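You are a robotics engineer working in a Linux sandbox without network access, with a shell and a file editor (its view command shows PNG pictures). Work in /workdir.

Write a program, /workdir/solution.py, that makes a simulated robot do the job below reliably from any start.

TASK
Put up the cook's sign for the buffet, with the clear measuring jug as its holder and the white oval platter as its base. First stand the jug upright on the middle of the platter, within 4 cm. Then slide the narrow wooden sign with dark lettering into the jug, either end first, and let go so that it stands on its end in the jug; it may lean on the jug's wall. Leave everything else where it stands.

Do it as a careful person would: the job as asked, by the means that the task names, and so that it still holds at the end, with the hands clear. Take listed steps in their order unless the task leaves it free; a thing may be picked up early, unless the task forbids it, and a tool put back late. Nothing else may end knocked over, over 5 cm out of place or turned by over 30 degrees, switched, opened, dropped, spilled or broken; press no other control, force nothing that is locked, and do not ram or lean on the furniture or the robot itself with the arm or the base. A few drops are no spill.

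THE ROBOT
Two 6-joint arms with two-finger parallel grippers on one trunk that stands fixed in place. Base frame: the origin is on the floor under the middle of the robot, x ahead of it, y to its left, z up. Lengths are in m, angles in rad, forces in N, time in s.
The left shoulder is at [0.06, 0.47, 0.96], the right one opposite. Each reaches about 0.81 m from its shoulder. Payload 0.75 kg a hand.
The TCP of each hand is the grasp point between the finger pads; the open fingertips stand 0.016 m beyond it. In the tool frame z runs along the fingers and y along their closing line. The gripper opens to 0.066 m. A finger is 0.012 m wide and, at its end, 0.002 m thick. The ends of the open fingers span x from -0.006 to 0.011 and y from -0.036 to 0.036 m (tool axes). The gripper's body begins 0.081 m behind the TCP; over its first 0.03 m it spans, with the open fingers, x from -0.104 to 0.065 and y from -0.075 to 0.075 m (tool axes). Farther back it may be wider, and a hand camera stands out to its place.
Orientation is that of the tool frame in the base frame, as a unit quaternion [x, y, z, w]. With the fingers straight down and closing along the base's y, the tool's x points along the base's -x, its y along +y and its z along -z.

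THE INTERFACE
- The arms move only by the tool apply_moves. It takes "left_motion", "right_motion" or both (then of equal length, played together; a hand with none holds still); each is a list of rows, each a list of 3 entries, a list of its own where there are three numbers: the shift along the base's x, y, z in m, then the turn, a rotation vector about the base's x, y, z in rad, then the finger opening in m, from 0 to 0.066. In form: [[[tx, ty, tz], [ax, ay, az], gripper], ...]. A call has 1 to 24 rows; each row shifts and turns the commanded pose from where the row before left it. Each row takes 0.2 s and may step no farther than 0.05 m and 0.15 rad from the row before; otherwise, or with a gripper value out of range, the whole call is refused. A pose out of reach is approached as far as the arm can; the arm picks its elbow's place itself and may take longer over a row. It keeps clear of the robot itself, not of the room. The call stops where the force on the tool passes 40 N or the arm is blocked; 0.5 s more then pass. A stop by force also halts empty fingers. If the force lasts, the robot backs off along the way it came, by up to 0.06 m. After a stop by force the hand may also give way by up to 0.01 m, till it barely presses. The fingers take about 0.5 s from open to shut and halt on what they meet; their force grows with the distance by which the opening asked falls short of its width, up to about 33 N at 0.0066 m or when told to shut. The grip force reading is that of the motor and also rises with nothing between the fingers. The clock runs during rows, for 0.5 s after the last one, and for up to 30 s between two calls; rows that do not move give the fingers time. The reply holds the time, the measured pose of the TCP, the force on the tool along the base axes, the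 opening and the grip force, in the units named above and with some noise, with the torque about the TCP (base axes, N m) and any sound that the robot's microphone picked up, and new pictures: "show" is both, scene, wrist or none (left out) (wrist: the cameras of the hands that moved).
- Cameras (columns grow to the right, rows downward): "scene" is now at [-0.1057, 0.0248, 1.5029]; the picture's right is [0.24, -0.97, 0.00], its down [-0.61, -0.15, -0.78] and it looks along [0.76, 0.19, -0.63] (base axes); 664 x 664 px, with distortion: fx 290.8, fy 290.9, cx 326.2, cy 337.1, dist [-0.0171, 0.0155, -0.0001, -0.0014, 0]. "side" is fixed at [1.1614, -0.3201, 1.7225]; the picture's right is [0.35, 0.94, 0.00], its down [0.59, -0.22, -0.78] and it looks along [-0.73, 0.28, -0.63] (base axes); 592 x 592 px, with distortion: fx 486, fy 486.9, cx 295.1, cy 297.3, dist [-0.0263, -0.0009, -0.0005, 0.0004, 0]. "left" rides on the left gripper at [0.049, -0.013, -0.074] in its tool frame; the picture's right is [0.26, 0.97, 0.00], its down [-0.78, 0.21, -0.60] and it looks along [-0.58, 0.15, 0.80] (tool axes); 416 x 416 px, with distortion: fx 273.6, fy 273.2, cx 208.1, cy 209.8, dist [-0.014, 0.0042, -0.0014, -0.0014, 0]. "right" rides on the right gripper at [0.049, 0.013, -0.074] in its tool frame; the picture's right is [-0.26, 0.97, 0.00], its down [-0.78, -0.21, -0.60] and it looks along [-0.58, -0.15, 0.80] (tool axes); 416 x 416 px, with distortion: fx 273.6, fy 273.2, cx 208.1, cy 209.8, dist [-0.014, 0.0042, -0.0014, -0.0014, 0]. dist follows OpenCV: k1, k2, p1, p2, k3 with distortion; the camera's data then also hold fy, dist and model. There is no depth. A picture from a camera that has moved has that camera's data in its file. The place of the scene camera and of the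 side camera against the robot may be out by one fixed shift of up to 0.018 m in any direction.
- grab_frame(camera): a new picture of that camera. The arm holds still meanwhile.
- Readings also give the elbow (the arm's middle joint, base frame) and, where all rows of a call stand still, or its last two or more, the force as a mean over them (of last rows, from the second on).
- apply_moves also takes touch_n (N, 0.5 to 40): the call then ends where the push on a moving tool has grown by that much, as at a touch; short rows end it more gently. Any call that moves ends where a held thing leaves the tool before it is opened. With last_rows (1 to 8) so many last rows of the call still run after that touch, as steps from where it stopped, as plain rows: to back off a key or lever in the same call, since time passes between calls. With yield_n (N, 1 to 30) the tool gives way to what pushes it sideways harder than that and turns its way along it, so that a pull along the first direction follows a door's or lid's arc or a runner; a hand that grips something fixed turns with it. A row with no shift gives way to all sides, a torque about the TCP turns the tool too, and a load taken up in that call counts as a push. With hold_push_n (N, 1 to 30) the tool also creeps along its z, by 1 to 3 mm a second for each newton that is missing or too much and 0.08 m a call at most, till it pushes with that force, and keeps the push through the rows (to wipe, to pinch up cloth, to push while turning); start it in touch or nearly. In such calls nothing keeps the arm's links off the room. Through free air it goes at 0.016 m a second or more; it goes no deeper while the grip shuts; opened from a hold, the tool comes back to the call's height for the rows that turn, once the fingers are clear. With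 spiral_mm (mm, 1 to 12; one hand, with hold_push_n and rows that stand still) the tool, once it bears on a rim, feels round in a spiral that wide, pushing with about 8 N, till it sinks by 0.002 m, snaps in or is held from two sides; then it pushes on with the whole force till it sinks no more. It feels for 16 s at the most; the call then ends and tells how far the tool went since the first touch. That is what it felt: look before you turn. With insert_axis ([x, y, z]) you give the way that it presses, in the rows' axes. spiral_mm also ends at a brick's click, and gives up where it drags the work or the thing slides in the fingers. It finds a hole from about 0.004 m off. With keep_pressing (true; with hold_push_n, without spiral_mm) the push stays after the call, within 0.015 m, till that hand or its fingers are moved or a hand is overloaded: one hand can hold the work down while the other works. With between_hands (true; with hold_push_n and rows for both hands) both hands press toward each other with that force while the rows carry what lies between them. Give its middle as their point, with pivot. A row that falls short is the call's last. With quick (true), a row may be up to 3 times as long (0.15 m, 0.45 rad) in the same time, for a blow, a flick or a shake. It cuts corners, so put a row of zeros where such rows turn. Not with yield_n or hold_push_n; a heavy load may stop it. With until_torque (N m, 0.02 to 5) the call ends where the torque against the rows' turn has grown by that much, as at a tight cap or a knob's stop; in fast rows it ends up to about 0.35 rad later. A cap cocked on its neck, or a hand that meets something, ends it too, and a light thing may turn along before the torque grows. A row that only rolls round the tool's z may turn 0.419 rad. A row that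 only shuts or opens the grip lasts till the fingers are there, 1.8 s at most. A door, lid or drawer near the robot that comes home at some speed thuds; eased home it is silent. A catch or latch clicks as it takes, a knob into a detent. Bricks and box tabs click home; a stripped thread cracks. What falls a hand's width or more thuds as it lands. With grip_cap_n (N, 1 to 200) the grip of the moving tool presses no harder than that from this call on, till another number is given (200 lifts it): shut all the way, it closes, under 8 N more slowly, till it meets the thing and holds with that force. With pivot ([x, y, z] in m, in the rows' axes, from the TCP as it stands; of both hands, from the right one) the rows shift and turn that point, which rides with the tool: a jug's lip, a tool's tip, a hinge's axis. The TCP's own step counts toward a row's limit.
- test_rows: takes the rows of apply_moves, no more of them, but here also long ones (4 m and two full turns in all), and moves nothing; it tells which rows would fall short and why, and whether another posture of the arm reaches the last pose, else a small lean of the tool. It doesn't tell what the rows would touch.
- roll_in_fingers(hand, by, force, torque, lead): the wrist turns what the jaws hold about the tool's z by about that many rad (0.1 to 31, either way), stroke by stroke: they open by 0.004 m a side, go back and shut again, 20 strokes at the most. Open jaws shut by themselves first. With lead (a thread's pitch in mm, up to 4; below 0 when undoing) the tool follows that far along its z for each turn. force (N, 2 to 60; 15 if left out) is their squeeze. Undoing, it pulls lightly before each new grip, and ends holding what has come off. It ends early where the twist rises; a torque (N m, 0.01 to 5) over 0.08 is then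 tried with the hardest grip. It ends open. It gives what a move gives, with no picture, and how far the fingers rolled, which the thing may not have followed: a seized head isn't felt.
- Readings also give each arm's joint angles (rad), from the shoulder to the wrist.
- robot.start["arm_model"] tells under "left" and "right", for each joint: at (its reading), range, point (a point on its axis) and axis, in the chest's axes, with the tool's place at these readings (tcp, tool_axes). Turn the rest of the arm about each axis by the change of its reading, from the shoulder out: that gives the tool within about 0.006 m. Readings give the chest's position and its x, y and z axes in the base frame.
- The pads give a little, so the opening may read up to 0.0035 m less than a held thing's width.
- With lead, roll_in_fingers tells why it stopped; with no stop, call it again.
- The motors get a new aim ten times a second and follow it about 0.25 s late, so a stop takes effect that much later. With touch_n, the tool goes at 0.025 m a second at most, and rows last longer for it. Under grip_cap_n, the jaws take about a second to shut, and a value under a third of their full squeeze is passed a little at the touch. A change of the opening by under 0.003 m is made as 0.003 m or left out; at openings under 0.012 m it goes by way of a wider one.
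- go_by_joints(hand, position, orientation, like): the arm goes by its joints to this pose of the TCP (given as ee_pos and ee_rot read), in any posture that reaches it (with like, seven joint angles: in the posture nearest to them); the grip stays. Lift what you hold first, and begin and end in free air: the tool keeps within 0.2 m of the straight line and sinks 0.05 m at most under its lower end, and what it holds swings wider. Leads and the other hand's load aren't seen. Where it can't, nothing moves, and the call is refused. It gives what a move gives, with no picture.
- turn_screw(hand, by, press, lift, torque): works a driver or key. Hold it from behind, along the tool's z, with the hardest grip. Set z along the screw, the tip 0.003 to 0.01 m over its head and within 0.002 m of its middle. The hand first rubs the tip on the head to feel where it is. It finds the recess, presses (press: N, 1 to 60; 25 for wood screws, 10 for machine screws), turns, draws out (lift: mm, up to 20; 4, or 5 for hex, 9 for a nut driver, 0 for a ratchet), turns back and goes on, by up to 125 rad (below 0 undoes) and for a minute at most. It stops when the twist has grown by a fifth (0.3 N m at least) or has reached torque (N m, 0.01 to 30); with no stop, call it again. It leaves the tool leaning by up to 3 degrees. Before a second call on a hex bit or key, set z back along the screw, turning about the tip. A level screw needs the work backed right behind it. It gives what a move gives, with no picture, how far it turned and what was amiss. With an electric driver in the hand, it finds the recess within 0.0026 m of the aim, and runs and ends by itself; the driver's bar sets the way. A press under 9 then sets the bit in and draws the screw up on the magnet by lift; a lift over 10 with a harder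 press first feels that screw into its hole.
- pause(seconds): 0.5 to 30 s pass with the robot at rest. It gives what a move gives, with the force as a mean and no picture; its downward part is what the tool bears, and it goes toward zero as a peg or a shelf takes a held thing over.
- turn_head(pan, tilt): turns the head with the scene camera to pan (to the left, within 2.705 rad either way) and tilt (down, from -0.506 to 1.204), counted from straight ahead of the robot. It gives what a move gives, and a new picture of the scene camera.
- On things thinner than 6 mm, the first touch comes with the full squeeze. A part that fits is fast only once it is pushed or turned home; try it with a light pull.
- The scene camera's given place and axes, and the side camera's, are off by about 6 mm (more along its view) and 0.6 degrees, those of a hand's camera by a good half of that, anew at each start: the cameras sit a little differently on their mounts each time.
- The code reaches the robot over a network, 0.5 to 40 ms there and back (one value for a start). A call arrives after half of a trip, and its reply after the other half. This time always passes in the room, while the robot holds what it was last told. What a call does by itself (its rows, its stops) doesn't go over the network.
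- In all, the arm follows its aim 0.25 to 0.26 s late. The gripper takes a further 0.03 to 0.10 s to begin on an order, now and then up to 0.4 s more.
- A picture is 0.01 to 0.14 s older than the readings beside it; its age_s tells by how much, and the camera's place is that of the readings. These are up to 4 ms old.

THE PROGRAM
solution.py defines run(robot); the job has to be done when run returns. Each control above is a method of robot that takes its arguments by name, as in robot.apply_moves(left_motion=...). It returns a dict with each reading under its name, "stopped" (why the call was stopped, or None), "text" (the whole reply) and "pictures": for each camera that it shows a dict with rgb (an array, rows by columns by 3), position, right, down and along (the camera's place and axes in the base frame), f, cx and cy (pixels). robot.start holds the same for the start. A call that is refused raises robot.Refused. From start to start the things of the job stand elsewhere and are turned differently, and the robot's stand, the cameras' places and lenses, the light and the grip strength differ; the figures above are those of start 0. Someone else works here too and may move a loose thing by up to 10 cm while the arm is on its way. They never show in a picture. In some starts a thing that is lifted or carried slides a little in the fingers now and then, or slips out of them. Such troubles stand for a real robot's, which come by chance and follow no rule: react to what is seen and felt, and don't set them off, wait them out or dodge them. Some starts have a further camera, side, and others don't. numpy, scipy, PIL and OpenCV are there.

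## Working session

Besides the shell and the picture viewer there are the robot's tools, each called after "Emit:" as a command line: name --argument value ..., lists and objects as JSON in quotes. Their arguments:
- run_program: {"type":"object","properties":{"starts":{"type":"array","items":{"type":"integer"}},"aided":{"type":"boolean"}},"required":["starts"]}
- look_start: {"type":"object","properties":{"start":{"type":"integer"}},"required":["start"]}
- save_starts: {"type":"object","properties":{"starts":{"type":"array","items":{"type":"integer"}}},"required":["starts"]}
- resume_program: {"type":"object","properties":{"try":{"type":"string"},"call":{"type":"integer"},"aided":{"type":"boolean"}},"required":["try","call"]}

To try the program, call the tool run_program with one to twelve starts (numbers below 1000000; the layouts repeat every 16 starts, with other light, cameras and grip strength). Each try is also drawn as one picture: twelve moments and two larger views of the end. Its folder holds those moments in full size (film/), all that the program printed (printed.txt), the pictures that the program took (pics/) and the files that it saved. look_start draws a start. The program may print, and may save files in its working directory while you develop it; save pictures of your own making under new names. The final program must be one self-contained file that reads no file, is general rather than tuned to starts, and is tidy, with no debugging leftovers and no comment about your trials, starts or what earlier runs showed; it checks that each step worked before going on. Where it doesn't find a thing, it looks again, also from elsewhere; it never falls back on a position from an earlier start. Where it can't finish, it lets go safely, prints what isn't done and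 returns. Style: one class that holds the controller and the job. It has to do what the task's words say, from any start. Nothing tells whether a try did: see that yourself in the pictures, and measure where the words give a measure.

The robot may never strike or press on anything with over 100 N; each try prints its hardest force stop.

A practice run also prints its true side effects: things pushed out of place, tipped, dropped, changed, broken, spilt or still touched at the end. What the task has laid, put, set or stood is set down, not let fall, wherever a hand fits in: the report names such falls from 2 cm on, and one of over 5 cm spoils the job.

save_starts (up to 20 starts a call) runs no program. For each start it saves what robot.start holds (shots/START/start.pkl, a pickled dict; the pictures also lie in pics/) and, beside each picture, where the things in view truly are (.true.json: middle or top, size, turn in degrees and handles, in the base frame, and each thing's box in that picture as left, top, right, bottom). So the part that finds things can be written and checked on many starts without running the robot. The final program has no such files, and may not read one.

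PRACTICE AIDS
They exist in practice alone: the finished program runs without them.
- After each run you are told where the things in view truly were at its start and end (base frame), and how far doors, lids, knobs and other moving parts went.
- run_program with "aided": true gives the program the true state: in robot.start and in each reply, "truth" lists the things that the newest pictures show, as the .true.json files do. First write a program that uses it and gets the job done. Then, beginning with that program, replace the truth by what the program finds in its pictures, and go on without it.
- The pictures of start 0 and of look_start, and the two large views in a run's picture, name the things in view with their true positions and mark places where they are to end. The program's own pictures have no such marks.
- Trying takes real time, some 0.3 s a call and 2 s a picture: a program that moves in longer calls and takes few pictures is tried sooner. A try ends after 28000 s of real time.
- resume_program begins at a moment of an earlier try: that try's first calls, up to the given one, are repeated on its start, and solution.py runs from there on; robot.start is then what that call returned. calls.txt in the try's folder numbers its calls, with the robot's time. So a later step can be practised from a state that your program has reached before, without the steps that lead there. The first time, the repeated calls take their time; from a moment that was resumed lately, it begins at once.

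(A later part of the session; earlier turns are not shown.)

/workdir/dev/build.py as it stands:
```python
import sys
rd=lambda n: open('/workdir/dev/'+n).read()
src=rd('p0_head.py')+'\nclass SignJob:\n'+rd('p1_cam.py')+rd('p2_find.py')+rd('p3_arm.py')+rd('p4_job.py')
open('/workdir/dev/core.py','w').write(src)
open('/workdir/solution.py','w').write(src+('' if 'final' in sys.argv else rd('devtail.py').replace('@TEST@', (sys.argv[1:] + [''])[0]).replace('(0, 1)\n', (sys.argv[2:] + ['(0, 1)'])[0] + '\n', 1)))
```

View /workdir/lay.png

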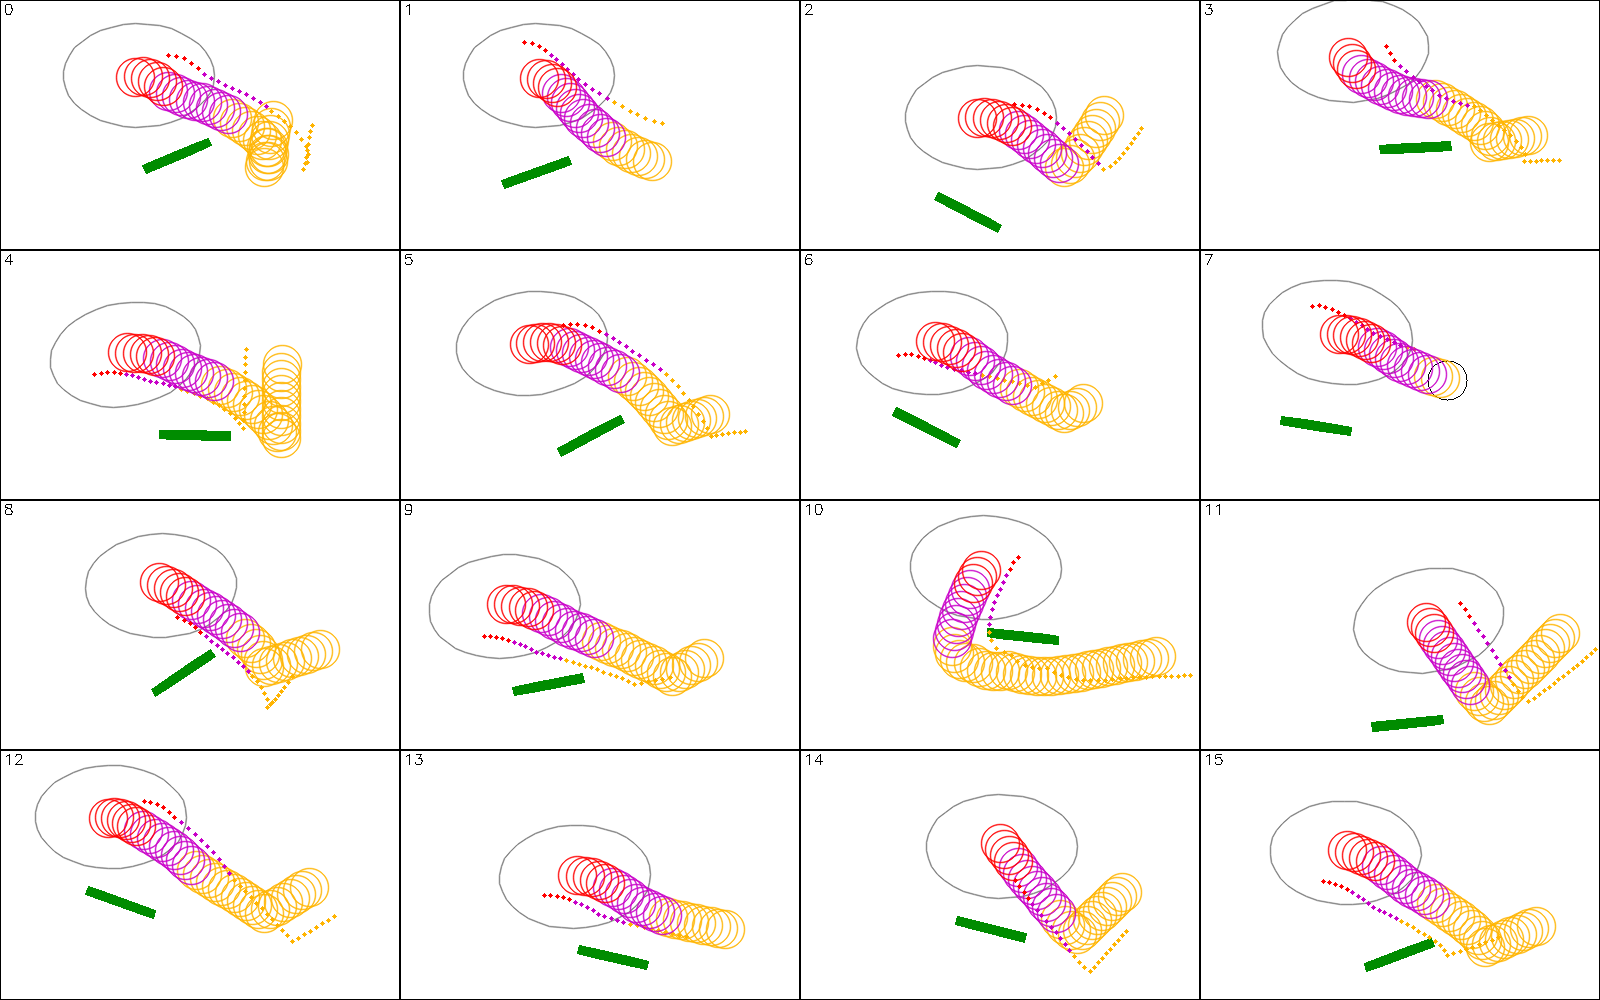

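```bash
cd /workdir/dev && wc -l p*.py devtail.py build.py && cat p0_head.py p1_cam.py
```

```text
  101 p0_head.py
  175 p1_cam.py
  220 p2_find.py
  217 p3_arm.py
  536 p4_job.py
  121 devtail.py
    5 build.py
 1375 total
"""Stand the measuring jug on the middle of the platter, then stand the wooden sign in the jug.

The counter's speckles serve as a map: every picture is matched to the first scene picture, which
tells where its camera, and so the hand, truly is. The clear jug shows where two such pictures of
the same stretch of counter differ. It is carried by its rim; the sign is carried by one end.
"""
from itertools import product
from types import SimpleNamespace as Thing

import cv2
import numpy as np
from scipy.optimize import least_squares
from scipy.spatial.transform import Rotation

UP = np.array([0.0, 0.0, 1.0])
COUNTER = 0.91                              # height of the counter top
AREA = (0.16, 0.90, -0.70, 0.80)            # x and y limits of the counter that is looked at
OPEN, AJAR = 0.066, 0.045                   # openings of the fingers
STILL = (np.zeros(3), np.zeros(3))
LAG_RISING = np.array([0.003, -0.002, 0.002, 0.004, 0.003, 0.004])      # how far each joint trails its command
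LAG_FALLING = np.array([-0.003, -0.074, -0.014, -0.004, -0.006, -0.004])    # the shoulder's is per metre of reach

PLATTER_AXES = np.array([0.18, 0.123])      # half length and half width
PLATTER_RIM, PLATTER_WELL = 0.028, 0.006    # heights over the counter
JUG_HEIGHT, JUG_FLOOR = 0.145, 0.007
JUG_FOOT, JUG_RIM = 0.047, 0.059            # outer radii
JUG_TAPER = (JUG_RIM - JUG_FOOT) / JUG_HEIGHT
JUG_SPOUT, JUG_HANDLE = 0.0715, 0.1015      # how far they stand out from the jug's axis
HANDLE_END = 0.033                          # height of the handle's free end over the foot
HANDLE_HALF = (0.0118, 0.0065)              # half width and thickness of its oval band
HANDLE_LINE = np.array([(r, 0.136) for r in (0.064, 0.069, 0.074, 0.079)]       # radii and heights along it
                       + [(0.084, 0.134), (0.089, 0.130), (0.0925, 0.124)]
                       + [(0.0935, z) for z in np.linspace(0.115, 0.04, 9)])
YAWS = np.radians(np.arange(0, 360, 3))
SIGN_HALF = np.array([0.085, 0.010, 0.0225])    # half length, thickness and width
CARRY_HEIGHT = PLATTER_RIM + 0.022          # of the sign's lowest corner on its way to the jug
CORNERS = np.array(list(product((-1.0, 1.0), repeat=3)))


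def turn(vector):
    return Rotation.from_rotvec(vector).as_matrix()


def turn_vector(matrix):
    return Rotation.from_matrix(matrix).as_rotvec()


def heading(angle):
    """Level unit vectors at these angles from the base's x."""
    return np.stack([np.cos(angle), np.sin(angle), np.zeros_like(angle, dtype=float)], axis=-1)


def azimuth(vector):
    return np.arctan2(vector[..., 1], vector[..., 0])


def apart(a, b):
    """Distance as seen from above."""
    return np.linalg.norm((a - b)[..., :2], axis=-1)


def leaning(direction, tilt):
    """Tool axes with the fingers leaning from straight down toward direction, camera on top."""
    ahead, c, s = heading(direction), np.cos(tilt), np.sin(tilt)
    return np.column_stack([c * ahead + s * UP, np.cross(ahead, UP), s * ahead - c * UP])


def grid(x0, x1, y0, y1, step, z=COUNTER):
    """Points of a level plane, x along the rows and y along the columns."""
    x, y = np.meshgrid(np.arange(x0, x1, step), np.arange(y0, y1, step), indexing="ij")
    return np.dstack([x, y, np.full(x.shape, z)])


def grid_around(centre, half, step):
    return grid(centre[0] - half, centre[0] + half, centre[1] - half, centre[1] + half, step, centre[2])


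def blur(image, sigma, weight=None):
    if weight is None:
        return cv2.GaussianBlur(image, (0, 0), sigma)
    return blur(image * weight, sigma) / np.maximum(blur(weight, sigma), 1e-3)


def morph(image, operation, size):
    return cv2.morphologyEx(image.astype(np.float32), operation, np.ones((size, size), np.uint8))


def lookup(image, columns, rows, outside=0.0):
    return cv2.remap(image, columns.astype(np.float32), rows.astype(np.float32), cv2.INTER_LINEAR,
                     borderValue=(outside,) * 4)


def peaks(score, points, count, spacing):
    """The best (score, point) pairs that lie at least spacing apart."""
    score, found = score.copy(), []
    for _ in range(count):
        index = np.unravel_index(score.argmax(), score.shape)
        found.append((float(score[index]), points[index].copy()))
        score[apart(points, points[index]) < spacing] = -np.inf
    return found

    # ---------------------------------------------------------------- cameras

    def new_view(self, picture):
        """A picture with its camera, its colours against the counter's, and where it is not hidden."""
        axes = np.column_stack([picture["right"], picture["down"], picture["along"]])
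        axes, place = Rotation.from_matrix(axes).as_matrix(), np.array(picture["position"], float)
        lens = np.array([[picture["f"], 0, picture["cx"]], [0, picture.get("fy", picture["f"]), picture["cy"]],
                         [0, 0, 1.0]])
        view = Thing(rgb=np.asarray(picture["rgb"], np.float32), p=place, R=axes, read_p=place, read_R=axes,
                     lens=lens, dist=np.array(picture.get("dist", np.zeros(5)), float), ties=None)
        colours = self.sample(view, view.rgb, grid(*AREA, 0.004)).reshape(-1, 3)
        low, high = colours.min(axis=1), colours.max(axis=1)
        colours = colours[(low > 0.75 * high) & (low > 110) & (high < 250)]
        white = 200.0
        if len(colours) > 100:
            white = np.median(colours[colours.sum(axis=1) >= np.median(colours.sum(axis=1))], axis=0)
        view.tone = np.log(blur(view.rgb, 0.6) / white + 0.02).astype(np.float32)
        red, green, blue = view.tone.transpose(2, 0, 1)
        olive = (green - blue > 0.2) & (red - green < 0.42 * (green - blue)) & (red - green > -0.04)
        olive &= (green > -2.3) & (green < -0.03)
        view.olive = morph(morph(olive, cv2.MORPH_CLOSE, 3), cv2.MORPH_OPEN, 3)
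        dark = morph((view.tone.max(axis=2) < -0.6) & (view.olive == 0), cv2.MORPH_OPEN, 7)
        lettered = morph((green < -0.4) & (green - blue > 0.07) & (red - green < 0.1), cv2.MORPH_OPEN, 3)
        view.clear = 1 - np.maximum(morph(dark, cv2.MORPH_DILATE, 3), lettered) * (1 - view.olive)
        return view

    @staticmethod
    def project(view, points, pose=None):
        place, axes = pose or (view.p, view.R)
        local = (points - place) @ axes
        depth = np.maximum(local[..., 2], 1e-3)
        x, y = np.clip(local[..., 0] / depth, -2, 2), np.clip(local[..., 1] / depth, -2, 2)
        k1, k2, p1, p2, k3 = view.dist
        r2 = x * x + y * y
        gain = 1 + r2 * (k1 + r2 * (k2 + r2 * k3))
        bent = np.stack([x * gain + 2 * p1 * x * y + p2 * (r2 + 2 * x * x),
                         y * gain + p1 * (r2 + 2 * y * y) + 2 * p2 * x * y], axis=-1)
        return bent * np.diag(view.lens)[:2] + view.lens[:2, 2]

    @staticmethod
    def rays(view, pixels):
        """Directions of these pixels in the camera's own axes."""
        flat = cv2.undistortPoints(np.asarray(pixels, float).reshape(-1, 1, 2), view.lens, view.dist)[:, 0]
        return np.column_stack([flat, np.ones(len(flat))])

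    @staticmethod
    def meet(origin, directions, z=COUNTER):
        """Where rays from origin meet the level plane at z."""
        return origin + directions * (z - origin[2]) / np.minimum(directions[..., 2:], -1e-3)

    def sample(self, view, image, points, outside=0.0):
        pixels = self.project(view, points)
        return lookup(image, pixels[..., 0], pixels[..., 1], outside)

    def flatten(self, view, image, points, step, outside=0.0):
        """Like sample, but smoothed to the spacing of the points."""
        spread = 0.4 * step * view.lens[0, 0] / (view.p[2] - COUNTER)
        return self.sample(view, blur(image, spread) if spread > 0.4 else image, points, outside)

    def speckles(self, view, points, step):
        """The counter's pattern as seen from above, and where it can be used."""
        steep = view.p[2] - COUNTER > 0.33 * np.linalg.norm(points - view.p, axis=2)
        usable = ((self.sample(view, view.clear * (1 - view.olive), points) > 0.99) & steep).astype(np.float32)
        grey = self.flatten(view, view.tone[..., 1].copy(), points, step)
        fine = 0.003 / step
        pattern = (blur(grey, fine, usable) - blur(grey, 4 * fine, usable)) * usable
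        return pattern / np.sqrt(blur(pattern ** 2, 8 * fine, usable) + 0.02 ** 2), usable

    def match_to_map(self, view, step, half, reach):
        """Points where patches of the view lie by its camera's pose, and where the map has them."""
        points = grid(*AREA, step)
        pattern, usable = self.speckles(view, points, step)
        chart = np.pad(self.speckles(self.map, points, step)[0], reach)
        whole = cv2.blur(usable, (2 * half + 1,) * 2, borderType=cv2.BORDER_CONSTANT) > 0.85
        whole[:half], whole[-half:], whole[:, :half], whole[:, -half:] = False, False, False, False
        stride = max(4, int(np.sqrt(whole.sum() / 400)))
        seen, mapped = [], []
        for i, j in np.argwhere(whole[::stride, ::stride]) * stride:
            patch = pattern[i - half:i + half + 1, j - half:j + half + 1]
            window = chart[i - half:i + half + 1 + 2 * reach, j - half:j + half + 1 + 2 * reach]
            fit = cv2.matchTemplate(window, patch, cv2.TM_CCORR_NORMED)
            a, b = np.unravel_index(fit.argmax(), fit.shape)
            if fit[a, b] > 0.5 and 0 < a < 2 * reach and 0 < b < 2 * reach:
                slope = np.array([fit[a + 1, b] - fit[a - 1, b], fit[a, b + 1] - fit[a, b - 1]])
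                curve = 2 * fit[a, b] - np.array([fit[a + 1, b] + fit[a - 1, b], fit[a, b + 1] + fit[a, b - 1]])
                shift = np.array([a, b]) - reach + slope / (2 * curve + 1e-6)
                seen.append(points[i, j])
                mapped.append(points[i, j] + np.append(shift * step, 0))
        return np.array(seen), np.array(mapped)

    def register(self, view):
        """Correct the view's pose so that its counter lies on the map's. False if they don't match."""
        first_p, first_R = view.p, view.R
        for step, half, reach, tolerance in ((0.003, 11, 30, 0.004), (0.002, 13, 8, 0.002), (0.002, 12, 3, 0.0015)):
            seen, mapped = self.match_to_map(view, step, half, reach)
            agree = cv2.findHomography(seen[:, :2], mapped[:, :2], cv2.RANSAC, tolerance)[1] if len(seen) > 20 else None
            if agree is None or agree.sum() < 20:
                break
            agree = agree.ravel() > 0
            rays, mapped = (seen[agree] - view.p) @ view.R, mapped[agree]

            def misfit(change):
                landed = self.meet(first_p + change[:3], rays @ (turn(change[3:]) @ first_R).T)
                return np.concatenate([(landed - mapped)[:, :2].ravel() / 0.002, change[:3] / 0.01, change[3:] / 0.07])

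            change = least_squares(misfit, np.zeros(6), loss="soft_l1", x_scale=0.01).x
            if np.linalg.norm(change[:3]) > 0.06 or np.linalg.norm(change[3:]) > 0.25:
                break
            view.p, view.R = first_p + change[:3], turn(change[3:]) @ first_R
        else:
            some = np.linspace(0, len(rays) - 1, 60).astype(int)
            view.ties = rays[some], self.project(self.map, mapped[some])
            return True
        view.p, view.R = first_p, first_R
        return False

    def adjust_map(self):
        """Refine the poses of the map's camera and of the first hand pictures together."""
        views = [self.map] + self.anchors

        def poses(changes):
            return [(v.read_p + c[:3], turn(c[3:]) @ v.read_R) for v, c in zip(views, changes.reshape(-1, 6))]

        def misfit(changes):
            map_pose, *hand_poses = poses(changes)
            parts = [changes / np.repeat([0.012, 0.008] + [0.008, 0.06] * len(hand_poses), 3)]
            for view, (place, axes) in zip(self.anchors, hand_poses):
                rays, pixels = view.ties
                parts.append((self.project(self.map, self.meet(place, rays @ axes.T), map_pose) - pixels).ravel() / 0.3)
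            return np.concatenate(parts)

        now = np.concatenate([np.append(v.p - v.read_p, turn_vector(v.R @ v.read_R.T)) for v in views])
        for view, pose in zip(views, poses(least_squares(misfit, now, loss="soft_l1", x_scale=0.01).x)):
            view.p, view.R = pose
        self.scene.p, self.scene.R = self.map.p, self.map.R

    def scene_view(self):
        view = self.new_view(self.robot.grab_frame(camera="scene")["pictures"]["scene"])
        view.p, view.R = self.map.p, self.map.R
        return view

    def hand_view(self, hand, picture=None):
        """A picture of that hand's camera. Those of an empty hand also calibrate its arm."""
        arm = self.arms[hand]
        view = self.new_view(picture or self.robot.grab_frame(camera=hand)["pictures"][hand])
        view.angles = self.angles(hand)
        view.p, view.R = self.camera_at(hand, view.angles)
        if arm.load is None and self.register(view):
            arm.views.append(view)
            if len(self.anchors) < 5:
                self.anchors.append(view)
                self.adjust_map()
            self.calibrate(hand)
        return view

    def camera_at(self, hand, q):
        arm, (p, R) = self.arms[hand], self.tool_at(hand, q)
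        return p + R @ (arm.camera[0] + arm.mount[:3]), R @ turn(arm.mount[3:]) @ arm.camera[1]

    def calibrate(self, hand):
        """Find the offsets of the arm's joints, shoulder and camera that explain where its pictures were taken."""
        arm = self.arms[hand]
        leeway = np.repeat([0.02, 0.05, 0.006, 0.003, 0.006], 3)

        def misfit(values):
            arm.offsets, arm.shift, arm.mount = np.split(values * leeway, [6, 9])
            parts = [values]
            for view in arm.views[-16:]:
                p, R = self.camera_at(hand, view.angles)
                parts += [(p - view.p) / 0.0015, turn_vector(R @ view.R.T) / 0.004]
            return np.concatenate(parts)

        start = np.concatenate([arm.offsets, arm.shift, arm.mount]) / leeway
        misfit(least_squares(misfit, start + 1e-3, loss="soft_l1", f_scale=2, max_nfev=15).x)
```

```bash
cd /workdir/dev && cat p2_find.py
```

```text
    # ---------------------------------------------------------------- finding the things

    def find_platter(self, views):
        """The smooth white oval that these views show, or None."""
        step = 0.004
        points = grid(*AREA, step, COUNTER + PLATTER_RIM - 0.002)
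        votes = np.zeros(points.shape[:2], np.float32)
        for view in views:
            tone = self.flatten(view, blur(view.tone, 0.5), points, step, -9.0)
            rough = morph(tone.mean(axis=2), cv2.MORPH_GRADIENT, 3)
            pale = (tone.min(axis=2) > -0.45) & (np.ptp(tone, axis=2) < 0.15)
            pale |= self.sample(view, view.rgb, points).min(axis=2) > 225
            if pale.sum() > 500:
                white = np.clip(1.5 - rough / max(0.3 * np.percentile(rough[pale], 75), 0.035), 0, 1) * pale
                votes += (2 * white - 1) * self.sample(view, view.clear * (1 - view.olive), points)
        votes = np.clip(votes, -1, 1)
        habit = 0.06 * (apart(points, self.platter.at) < 0.015) if self.platter else 0.0
        around, best = grid_around(np.zeros(3), 52.5 * step, step) + step / 2, None
        for yaw in np.arange(0, np.pi, np.pi / 36):
            radius = np.linalg.norm((around @ turn(yaw * UP))[..., :2] / (PLATTER_AXES - 0.005), axis=2)
            inside, edge, beyond = radius < 1, (radius > 0.85) & (radius < 1), (radius >= 1) & (radius < 1.17)
            kernel = (inside / inside.sum() + edge / edge.sum() - 2 * beyond / beyond.sum()) / 4
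            score = cv2.filter2D(votes, -1, kernel.astype(np.float32), borderType=cv2.BORDER_CONSTANT)
            score, at = peaks(score + habit, points, 1, 0)[0]
            if best is None or score > best.score:
                best = Thing(at=np.array([at[0], at[1], COUNTER + PLATTER_WELL]), yaw=yaw, score=score)
        return best if best.score > 0.4 else None

    def guess_jugs(self, view):
        """Likely places of the jug in one far view: where the counter looks dimmed and greenish."""
        red, green, blue = view.tone.transpose(2, 0, 1)
        bright = morph(green, cv2.MORPH_DILATE, 3)
        shade = 0.5 * np.clip(bright, -0.35, 0.1) + 0.5 * np.clip(green, -0.5, 0.1)
        shade -= 1.5 * np.clip(green - 0.7 * red - 0.3 * blue, -0.05, 0.05)
        plain = ((bright > -0.5) & (np.ptp(view.tone, axis=2) < 0.25)).astype(np.float32)
        points = grid(*AREA, 0.008)
        away = heading(azimuth(points - view.p))
        across = np.cross(UP, away)

        def mean(image, sideways, heights=np.linspace(0, 0.09, 7), nearer=0.0):
            spots = (points + s * (JUG_FOOT + JUG_TAPER * z) * across + z * UP - nearer * away
                     for s, z in product(sideways, heights))
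            return np.mean([self.sample(view, image, spot, -0.4) for spot in spots], axis=0)

        inner, outer, middle = np.array([0.3, 0.6, 0.85]), np.array([1.2, 1.45, 1.7]), np.linspace(-0.7, 0.7, 6)
        left, right = (mean(shade, side * outer) - mean(shade, side * inner) for side in (1, -1))
        front = mean(shade, middle, (0, 0.01), 0.07) - mean(shade, middle, (0, 0.01, 0.02), 0.03)
        score = np.minimum(left, right) + (left + right) / 4 + 0.4 * np.clip(front, 0, 0.2) + mean(plain, middle) - 1
        score[np.minimum(*(apart(points, arm.shoulder) for arm in self.arms.values())) > 0.8] = -np.inf
        return [at for _, at in peaks(score, points, 4, 0.1)]

    def glass_edges(self, view, others, near, faint):
        """Edges that the view shows in front of the counter and the other views don't."""
        step = max(0.0012, 0.8 * (view.p[2] - COUNTER) / view.lens[0, 0])
        points = grid_around(self.meet(view.p, near + 0.1 * UP - view.p), 0.36, step)

        def flat(source):
            usable = self.sample(source, source.clear * (1 - source.olive), points) > 0.99
            return blur(self.flatten(source, source.tone @ np.float32([1.5, -0.8, 0.3]), points, step), 1.3), usable

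        own, own_usable = flat(view)
        total, weights = np.zeros(own.shape + (2,), np.float32), np.zeros_like(own)
        for other in others:
            behind, usable = flat(other)
            usable = morph(usable & own_usable, cv2.MORPH_ERODE, 7)
            slope = np.dstack(np.gradient(own - behind))
            power = (slope ** 2).sum(axis=2)
            noise = blur(np.minimum(power, 0.02 ** 2), 6, usable) + 0.001 ** 2
            weight = usable * 1e-6 / noise
            total += slope * (weight / np.sqrt(power + 2 * noise + faint ** 2))[..., None]
            weights += weight
        return Thing(view=view, slope=total / (weights[..., None] + 1e-6), corner=points[0, 0], step=step)

    def darkening(self, edges, points, directions):
        """How clearly the view gets darker at these points of the jug, going in these directions."""
        cells = (self.meet(edges.view.p, points - edges.view.p) - edges.corner) / edges.step
        return -(lookup(edges.slope, cells[..., 1], cells[..., 0]) * directions[..., :2]).sum(axis=-1)

    def outline_score(self, edges, feet):
        """How well rim, sides and foot of a jug at each of these places lie on the edges."""
        out = heading(np.linspace(0, 2 * np.pi, 60, endpoint=False))
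        feet = feet.reshape(-1, 1, 3)
        camera = edges.view.p - feet
        cone = JUG_FOOT + JUG_TAPER * camera[..., 2]
        outer_face = (camera * out).sum(axis=-1) - cone
        rim = self.darkening(edges, feet + JUG_RIM * out + JUG_HEIGHT * UP, -out) * np.tanh(-outer_face / 0.015)
        foot = self.darkening(edges, feet + JUG_FOOT * out, -out) * (outer_face > 0)
        score = rim.sum(axis=1) + 0.5 * foot.sum(axis=1)
        grazing = cone / np.maximum(apart(camera, 0), cone)
        heights = np.linspace(0.01, 0.13, 12)[:, None]
        for side in (1, -1):
            normal = heading(azimuth(camera) + side * np.arccos(grazing))
            wall = feet + (JUG_FOOT + JUG_TAPER * heights + 0.0005) * normal + heights * UP
            score += self.darkening(edges, wall, -normal).sum(axis=1) * np.sqrt(1 - grazing[:, 0] ** 2)
        return score / 80

    def handle_score(self, edges, foot):
        """How well the handle, turned to each of YAWS, lies on the edges."""
        out = heading(YAWS)[:, None]
        line = foot + HANDLE_LINE[:, :1] * out + HANDLE_LINE[:, 1:] * UP
        along, across = np.gradient(line, axis=1), np.cross(UP, out)
        wide = HANDLE_HALF[0] * across
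        thick = HANDLE_HALF[1] * np.cross(along / np.linalg.norm(along, axis=-1, keepdims=True), across)
        normal = np.cross(along, line - edges.view.p)
        a, b = ((normal * axis).sum(axis=-1, keepdims=True) for axis in (wide, thick))
        half, normal = (a * wide + b * thick) / np.hypot(a, b), heading(azimuth(normal))
        return (self.darkening(edges, line + half, -normal) + self.darkening(edges, line - half, normal)).mean(axis=1)

    def spout_score(self, edges, foot):
        """How much better than a round rim the spout, opposite each of YAWS, lies on the edges."""
        aside = np.linspace(-0.42, 0.42, 15)
        out = heading(YAWS[:, None] + np.pi + aside)
        bulge = (JUG_SPOUT - JUG_RIM) * np.exp(-(aside / 0.37) ** 2)

        def fit(radius, flare):
            lip = foot + radius[:, None] * out + JUG_HEIGHT * UP
            normal = heading(azimuth(np.gradient(lip, axis=1)) - np.pi / 2)
            inner_face = ((lip - edges.view.p) * (normal - flare * UP)).sum(axis=-1)
            return (self.darkening(edges, lip, -normal) * np.tanh(inner_face / 0.015)).mean(axis=1)

        return fit(JUG_RIM + bulge, 0.4) - 0.7 * fit(JUG_RIM + 0 * bulge, JUG_TAPER)

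    def find_jug(self, view, others, near, half=0.13, faint=0.0):
        """The best place within half of near for an upright jug that this view shows and the others don't."""
        edges = self.glass_edges(view, others, near, faint)
        at, score = near, 0.0
        for size, step in ((half, 0.002), (0.002, 0.0005)):
            feet = grid_around(self.resting(at), size, step).reshape(-1, 3)
            score, at = peaks(self.outline_score(edges, feet), feet, 1, 0)[0]
        return Thing(at=at, score=score, turns=self.handle_score(edges, at) + self.spout_score(edges, at))

    def resting(self, point):
        """The spot of the counter or the platter under this point."""
        on_platter = self.platter is not None and self.platter_radius(point) < 0.8
        return np.array([point[0], point[1], COUNTER + PLATTER_WELL * on_platter])

    def platter_radius(self, points):
        """0 at the platter's middle and 1 at its edge."""
        local = (points - self.platter.at) @ turn(self.platter.yaw * UP)
        return np.linalg.norm(local[..., :2] / PLATTER_AXES, axis=-1)

    def sign_cover(self, view, at, axes, pixels, softness):
        """How far a sign at this pose covers each of the pixels, from 0 to 1."""
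        corners = self.project(view, at + (CORNERS * (SIGN_HALF - 0.001)) @ axes.T)
        hull = corners[cv2.convexHull(corners.astype(np.float32), returnPoints=False).ravel()]
        sides = np.roll(hull, -1, axis=0) - hull
        normals = sides[:, ::-1] * (1, -1) / (np.linalg.norm(sides, axis=1, keepdims=True) + 1e-9)
        outside = (pixels @ normals.T - (hull * normals).sum(axis=1)).max(axis=1)
        return 0.5 - 0.5 * np.tanh((outside + 0.4) / softness)

    def fit_sign(self, views, at, axes, leeway):
        """Shift and turn the sign, in its own axes and by about leeway, onto what the views show."""
        change, leeway = np.zeros(6), np.array(leeway)

        def pose(values):
            return at + axes @ (values * leeway)[:3], axes @ turn((values * leeway)[3:])

        for coarseness in (0.012, 0.004, 0.001):
            patches = []
            for view in views:
                centre, now = pose(change)
                scale = view.lens[0, 0] / np.linalg.norm(centre - view.p)
                rows, columns = np.nonzero(view.clear)
                pixels = np.column_stack([columns, rows])
                margin = (0.012 + 2 * coarseness) * scale
                pixels = pixels[self.sign_cover(view, centre, now, pixels, margin) > 0.1]
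                pixels = pixels[::len(pixels) // 1500 + 1]
                if len(pixels) > 50:
                    softness = max(1.0, coarseness * scale)
                    patches.append((view, pixels, softness, blur(view.olive, 0.8 * softness, view.clear)[tuple(pixels.T[::-1])]))

            def misfit(values):
                parts = [(self.sign_cover(view, *pose(values), pixels, softness) - olive) * 25 / np.sqrt(len(pixels))
                         for view, pixels, softness, olive in patches]
                return np.concatenate(parts + [2 * values])

            change = least_squares(misfit, change + 1e-3, max_nfev=20).x
        overlaps = []
        for view, pixels, _, olive in patches:
            cover = self.sign_cover(view, *pose(change), pixels, 1.0)
            if cover.sum() > 30:
                overlaps.append(np.minimum(cover, olive).sum() / np.maximum(cover, olive).sum())
        return Thing(at=pose(change)[0], R=pose(change)[1], score=min(overlaps, default=0.0), overlaps=overlaps)

    def find_sign(self, views):
        """The sign, on its edge or on its face, as all these views show it, or None."""
        fits = []
        for view in views:
            _, labels, stats, _ = cv2.connectedComponentsWithStats(view.olive.astype(np.uint8))
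            for label in np.argsort(-stats[1:, cv2.CC_STAT_AREA])[:40] + 1:
                pixels = np.argwhere(labels == label)[::2, ::-1]
                spots = self.meet(view.p, self.rays(view, pixels) @ view.R.T, COUNTER + 0.025)
                centre = spots.mean(axis=0)
                if len(spots) < 40 or not (AREA[0] < centre[0] < AREA[1] and AREA[2] < centre[1] < AREA[3]):
                    continue
                spread, directions = np.linalg.eigh(np.cov(spots[:, :2].T))
                if not (0.02 ** 2 < spread[1] < 0.08 ** 2 and spread[0] > 0.003 ** 2):
                    continue
                along = turn(azimuth(directions[:, 1]) * UP)
                for axes, half, leeway in ((along, SIGN_HALF[2], (0.1, 0.1, 0.003, 0.02, 0.03, 1.0)),
                                           (along @ turn([np.pi / 2, 0, 0]), SIGN_HALF[1], (0.1, 0.003, 0.1, 0.03, 1.0, 0.04))):
                    fits.append(self.fit_sign(views, self.resting(centre) + half * UP, axes, leeway))
        best = max(fits, key=lambda fit: fit.score, default=None)
        if best is None:
            return None
        slanting = self.fit_sign(views, best.at, best.R, (0.02, 0.02, 0.02, 0.2, 0.2, 0.2))
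        if slanting.score > best.score + (0.04 if len(slanting.overlaps) > 1 else 0.12):
            best = slanting
        return best if best.score > 0.6 else None

    def find_standing_sign(self, views):
        """The sign if these views show it on its end in the jug, else None."""
        centre = self.jug.at + (JUG_FLOOR + SIGN_HALF[0]) * UP
        if not any(self.sample(view, view.olive, centre + grid_around(0.04 * UP, 0.04, 0.004)).any() for view in views):
            return None
        fits = [self.fit_sign(views, centre, turn(yaw * UP) @ turn([0, np.pi / 2, 0]), (0.006, 0.03, 0.03, 1.0, 0.4, 0.4))
                for yaw in np.radians([0, 60, 120])]
        best = max(fits, key=lambda fit: fit.score)
        stands = abs(best.R[2, 0]) > 0.75 and apart(best.at, centre) < 0.04 and abs(best.at[2] - centre[2]) < 0.02
        return best if best.score > 0.5 and stands else None
```

```bash
cd /workdir/dev && cat p3_arm.py
```

```text
    # ---------------------------------------------------------------- arms

    def model_arm(self, hand):
        start = self.robot.start
        model, picture = start["arm_model"][hand], start["pictures"][hand]
        points, at = np.array(model["point"]) + start["chest position"], model["at"]
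        upper, fore = points[3] - points[1], points[5] - points[3]
        rise, forward = np.arctan2(upper[2], upper[0]), np.arctan2(fore[2], fore[0])
        p, R = self.read_pose(hand)
        axes = Rotation.from_matrix(np.column_stack([picture["right"], picture["down"], picture["along"]])).as_matrix()
        return Thing(shoulder=points[1], upper=np.linalg.norm(upper), fore=np.linalg.norm(fore),
                     palm=np.linalg.norm(np.array(model["tcp"]) - model["point"][5]),
                     rise=rise + at[1], straight=at[3] - rise + forward, sense=np.sign(model["axis"][0][2]),
                     limits=np.delete(model["range"], 2, axis=0), camera=(R.T @ (picture["position"] - p), R.T @ axes),
                     offsets=np.zeros(6), shift=np.zeros(3), mount=np.zeros(6), views=[],
                     home=np.delete(at, 2), aim=np.delete(at, 2), opening=OPEN, load=None)

    @staticmethod
    def inverse(arm, p, R):
        """The six joint angles for a tool pose, with the elbow up and the wrist bent down."""
        wrist = p - arm.palm * R[:, 2] - arm.shoulder
        span = np.linalg.norm(wrist)
        cosine = np.clip((span ** 2 - arm.upper ** 2 - arm.fore ** 2) / (2 * arm.upper * arm.fore), -1, 1)
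        bend, yaw = np.arccos(cosine), azimuth(wrist)
        rise = np.arcsin(wrist[2] / span) + np.arctan2(arm.fore * np.sin(bend), arm.upper + arm.fore * cosine)
        local = Rotation.from_euler("ZY", [yaw, bend - rise]).as_matrix().T @ R[:, ::-1] * (1, 1, -1)
        twist, roll = np.arctan2(local[1, 0], -local[2, 0]), np.arctan2(local[0, 1], local[0, 2])
        return np.array([arm.sense * yaw, arm.rise - rise, arm.straight + bend,
                         arm.sense * twist, np.arccos(np.clip(local[0, 0], -1, 1)), arm.sense * roll])

    @staticmethod
    def forward(arm, q):
        upper = Rotation.from_euler("ZY", [arm.sense * q[0], q[1] - arm.rise]).as_matrix()
        fore = upper @ turn([0, q[2] - arm.straight, 0])
        tool = fore @ Rotation.from_euler("XYX", q[3:] * (arm.sense, 1, arm.sense)).as_matrix()
        p = arm.shoulder + arm.upper * upper[:, 0] + arm.fore * fore[:, 0] + arm.palm * tool[:, 0]
        return p, (tool * (1, 1, -1))[:, ::-1]

    def read_pose(self, hand):
        return np.array(self.now[hand + "_ee_pos"]), Rotation.from_quat(self.now[hand + "_ee_rot"]).as_matrix()

    def angles(self, hand):
        return self.inverse(self.arms[hand], *self.read_pose(hand))

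    def joints(self, hand, p, R):
        """What the joints read when the tool truly is at this pose."""
        arm = self.arms[hand]
        return self.inverse(arm, p - arm.shift, R) - arm.offsets

    def tool_at(self, hand, q):
        """Where the tool truly is when the joints read q."""
        arm = self.arms[hand]
        p, R = self.forward(arm, q + arm.offsets)
        return p + arm.shift, R

    def pose(self, hand):
        return self.tool_at(hand, self.angles(hand))

    def bearing(self, hand, point):
        return azimuth(point - self.arms[hand].shoulder)

    def strain(self, hand, poses):
        """How awkward the worst of these successive poses is; infinite if the arm can't go through them."""
        arm, worst, before = self.arms[hand], 0.0, None
        for pose in poses:
            q = self.joints(hand, *pose)
            room = np.minimum(q - arm.limits[:, 0], arm.limits[:, 1] - q).min()
            bend = q[2] + min(arm.offsets[2], 0) - arm.straight
            if room < 0.12 or bend < 0.4 or q[4] < 0.25 or (before is not None and np.abs(q - before).max() > 1.8):
                return np.inf
            worst = max(worst, 3 * max(0, 0.75 - bend) + 2 * max(0, 0.55 - q[4]) + 3 * max(0, 0.4 - room))
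            before = q
        return worst

    @staticmethod
    def hand_points(p, R, opening):
        """Points on the fingers, and points on the rest of the hand."""
        fingers = [(x * (0.009 + 0.29 * back), y * (opening / 2 + thick * (0.01 + 0.45 * back)), -back)
                   for back in np.linspace(-0.016, 0.064, 6) for y in (-1, 1) for x, thick in ((-1, 0), (1, 0), (0, 1))]
        body = list(product((-0.025, 0.025), (-0.075, -0.04, 0, 0.04, 0.075), (-0.081,)))
        body += product((0.04, 0.065), (-0.022, 0.022), (-0.065, -0.09))
        body += product((-0.06, -0.104), (-0.022, 0.022), (-0.09, -0.135))
        body += product((-0.035, 0.035), (-0.035, 0.035), (-0.14, -0.21))
        return p + np.array(fingers) @ R.T, p + np.array(body) @ R.T

    @staticmethod
    def sign_points(at, axes):
        return at + (np.array(list(product(np.linspace(-1, 1, 7), (-1, 1), (-1, 1)))) * SIGN_HALF) @ axes.T

    def gap(self, points, ignore=()):
        """The least room between these points and the counter, the platter, the jug and the sign."""
        def box(at, axes, half):
            beyond = np.abs((points - at) @ axes) - half
            return np.linalg.norm(np.maximum(beyond, 0), axis=1) + np.minimum(beyond.max(axis=1), 0)

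        gaps = {"counter": points[:, 2] - COUNTER}
        if self.platter:
            radius = np.maximum(self.platter_radius(points), 1e-3)
            height = np.interp(radius, (0.6, 0.97), (PLATTER_WELL, PLATTER_RIM))
            gaps["platter"] = np.maximum(apart(points, self.platter.at) * (1 - 1 / radius), gaps["counter"] - height)
        if self.jug:
            foot, axes = self.jug.at, turn(self.jug.yaw * UP)
            z = points[:, 2] - foot[2]
            gaps["wall"] = np.maximum(apart(points, foot) - JUG_FOOT - JUG_TAPER * np.minimum(z, JUG_HEIGHT), z - JUG_HEIGHT)
            gaps["handle"] = box(foot + axes @ (0.08, 0, 0.087), axes, (JUG_HANDLE - 0.08, HANDLE_HALF[0], 0.056))
            gaps["spout"] = box(foot + axes @ (-0.06, 0, JUG_HEIGHT - 0.015), axes, (JUG_SPOUT - 0.06, 0.016, 0.015))
        if self.sign:
            gaps["sign"] = box(self.sign.at, self.sign.R, SIGN_HALF)
        return min(gap.min() for name, gap in gaps.items() if name not in ignore)

    def hand_gap(self, pose, opening=OPEN, ignore=()):
        return self.gap(np.vstack(self.hand_points(*pose, opening)), ignore)

    def check(self, hand, reply):
        """Take in the reply to a move, and make sure that nothing stopped the hand or fell out of it."""
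        arm, self.now = self.arms[hand], reply
        if arm.load and reply[hand + "_opening"] < arm.load.least_opening:
            name, arm.load = arm.load.name, None
            if name == "jug":
                self.expected = [self.pose(hand)[0]]
            raise RuntimeError(f"the {name} slipped out of the {hand} hand")
        if reply["stopped"]:
            raise RuntimeError(reply["stopped"])

    def command(self, hand, rows, **options):
        for first in range(0, len(rows), 24):
            motion = [[shift.tolist(), spin.tolist(), float(self.arms[hand].opening)] for shift, spin in rows[first:first + 24]]
            self.check(hand, self.robot.apply_moves(**{hand + "_motion": motion}, **options))

    def aim_at(self, hand, before, q):
        """The pose to command so that the joints, for all their friction, go from before to q."""
        arm, step = self.arms[hand], q - before
        wanted, lag = np.where(step > 0, LAG_RISING, LAG_FALLING), arm.aim - before
        wanted[1] *= apart(self.forward(arm, q)[0], arm.shoulder)
        arm.aim = q + lag + np.clip(wanted - lag, np.minimum(6 * step, 0), np.maximum(6 * step, 0))
        return self.forward(arm, arm.aim)

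    def glide(self, hand, poses, pace=0.02):
        """Go through the poses on straight lines, pace metres a row."""
        arm, q, (p, R), rows = self.arms[hand], self.angles(hand), self.pose(hand), []
        path = []
        for next_p, next_R in poses:
            spin = turn_vector(next_R @ R.T)
            count = int(max(np.linalg.norm(next_p - p) / pace, np.linalg.norm(spin) / 0.09)) + 1
            path += [(p + share * (next_p - p), turn(share * spin) @ R) for share in np.linspace(0, 1, count + 1)[1:]]
            p, R = next_p, next_R
        if arm.load:
            arm.load.trail += path
        aimed = self.forward(arm, arm.aim)
        for pose in path:
            before, q, last = q, self.joints(hand, *pose), aimed
            aimed = self.aim_at(hand, before, q)
            shift, spin = aimed[0] - last[0], turn_vector(aimed[1] @ last[1].T)
            count = int(max(np.linalg.norm(shift) / 0.045, np.linalg.norm(spin) / 0.14)) + 1
            rows += [(shift / count, spin / count)] * count
        self.command(hand, rows)
        if np.linalg.norm(self.pose(hand)[0] - p) > 0.03:
            raise RuntimeError(f"the {hand} arm fell short")

    def reach(self, hand, poses, pace, within=0.003):
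        """Glide through the poses, and make up for what is still missing at the last one."""
        for _ in range(4):
            self.glide(hand, poses, pace)
            poses, (p, R) = poses[-1:], self.pose(hand)
            if np.linalg.norm(poses[0][0] - p) < within and np.linalg.norm(turn_vector(poses[0][1] @ R.T)) < 0.025:
                return

    def set_fingers(self, hand, opening):
        self.arms[hand].opening = opening
        self.command(hand, [STILL] * 4)
        return self.now[hand + "_opening"]

    def set_down(self, hand):
        """Lower the hand until what it holds bears on something."""
        arm = self.arms[hand]
        for _ in range(4):
            before, height = self.angles(hand), self.pose(hand)[0][2]
            self.command(hand, [STILL] * 10, hold_push_n=3, insert_axis=[0, 0, -1])
            arm.aim = arm.aim + self.angles(hand) - before
            if height - self.pose(hand)[0][2] < 0.022:
                return

    def sweep(self, hand, first, last):
        """Poses on the way from one set of joint angles to another."""
        count = int(np.abs(last - first).max() / 0.08) + 2
        return [self.tool_at(hand, q) for q in np.linspace(first, last, count)[1:]]

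    def travel(self, hand, last):
        """Take the empty hand to these joint angles, over the things if they are in the way."""
        first, lift = self.angles(hand), np.array([0, -0.35, 0, 0, 0, 0])
        routes = ([first, last], [first, last + lift, last], [first, first + lift, last],
                  [first, first + lift, last + lift, last])
        wanted = min([0.04] + [self.hand_gap(self.tool_at(hand, q)) - 0.002 for q in (first, last)])

        def room(route):
            return min([wanted] + [self.hand_gap(pose) for leg in zip(route, route[1:]) for pose in self.sweep(hand, *leg)])

        route = max(routes, key=room)
        for a, b in zip(route, route[1:]):
            for q in np.linspace(a, b, int(np.abs(b - a).max() / 1.6) + 2)[1:]:
                p, R = self.aim_at(hand, self.angles(hand), q)
                self.check(hand, self.robot.go_by_joints(
                    hand=hand, position=p.tolist(), orientation=Rotation.from_matrix(R).as_quat().tolist(),
                    like=np.insert(q, 2, 0).tolist()))

    def parked(self, hand):
        return np.abs(self.angles(hand) - self.arms[hand].home).max() < 0.15

    def park(self, hand):
        if not self.parked(hand):
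            self.travel(hand, self.arms[hand].home)

    def roll_side(self, hand):
        """To which side of its arm a hand with the camera on top can point without rolling all the way round."""
        roll = self.angles(hand)[5]
        return self.arms[hand].sense * (np.sign(roll) if abs(roll) > 0.3 else -1)
```

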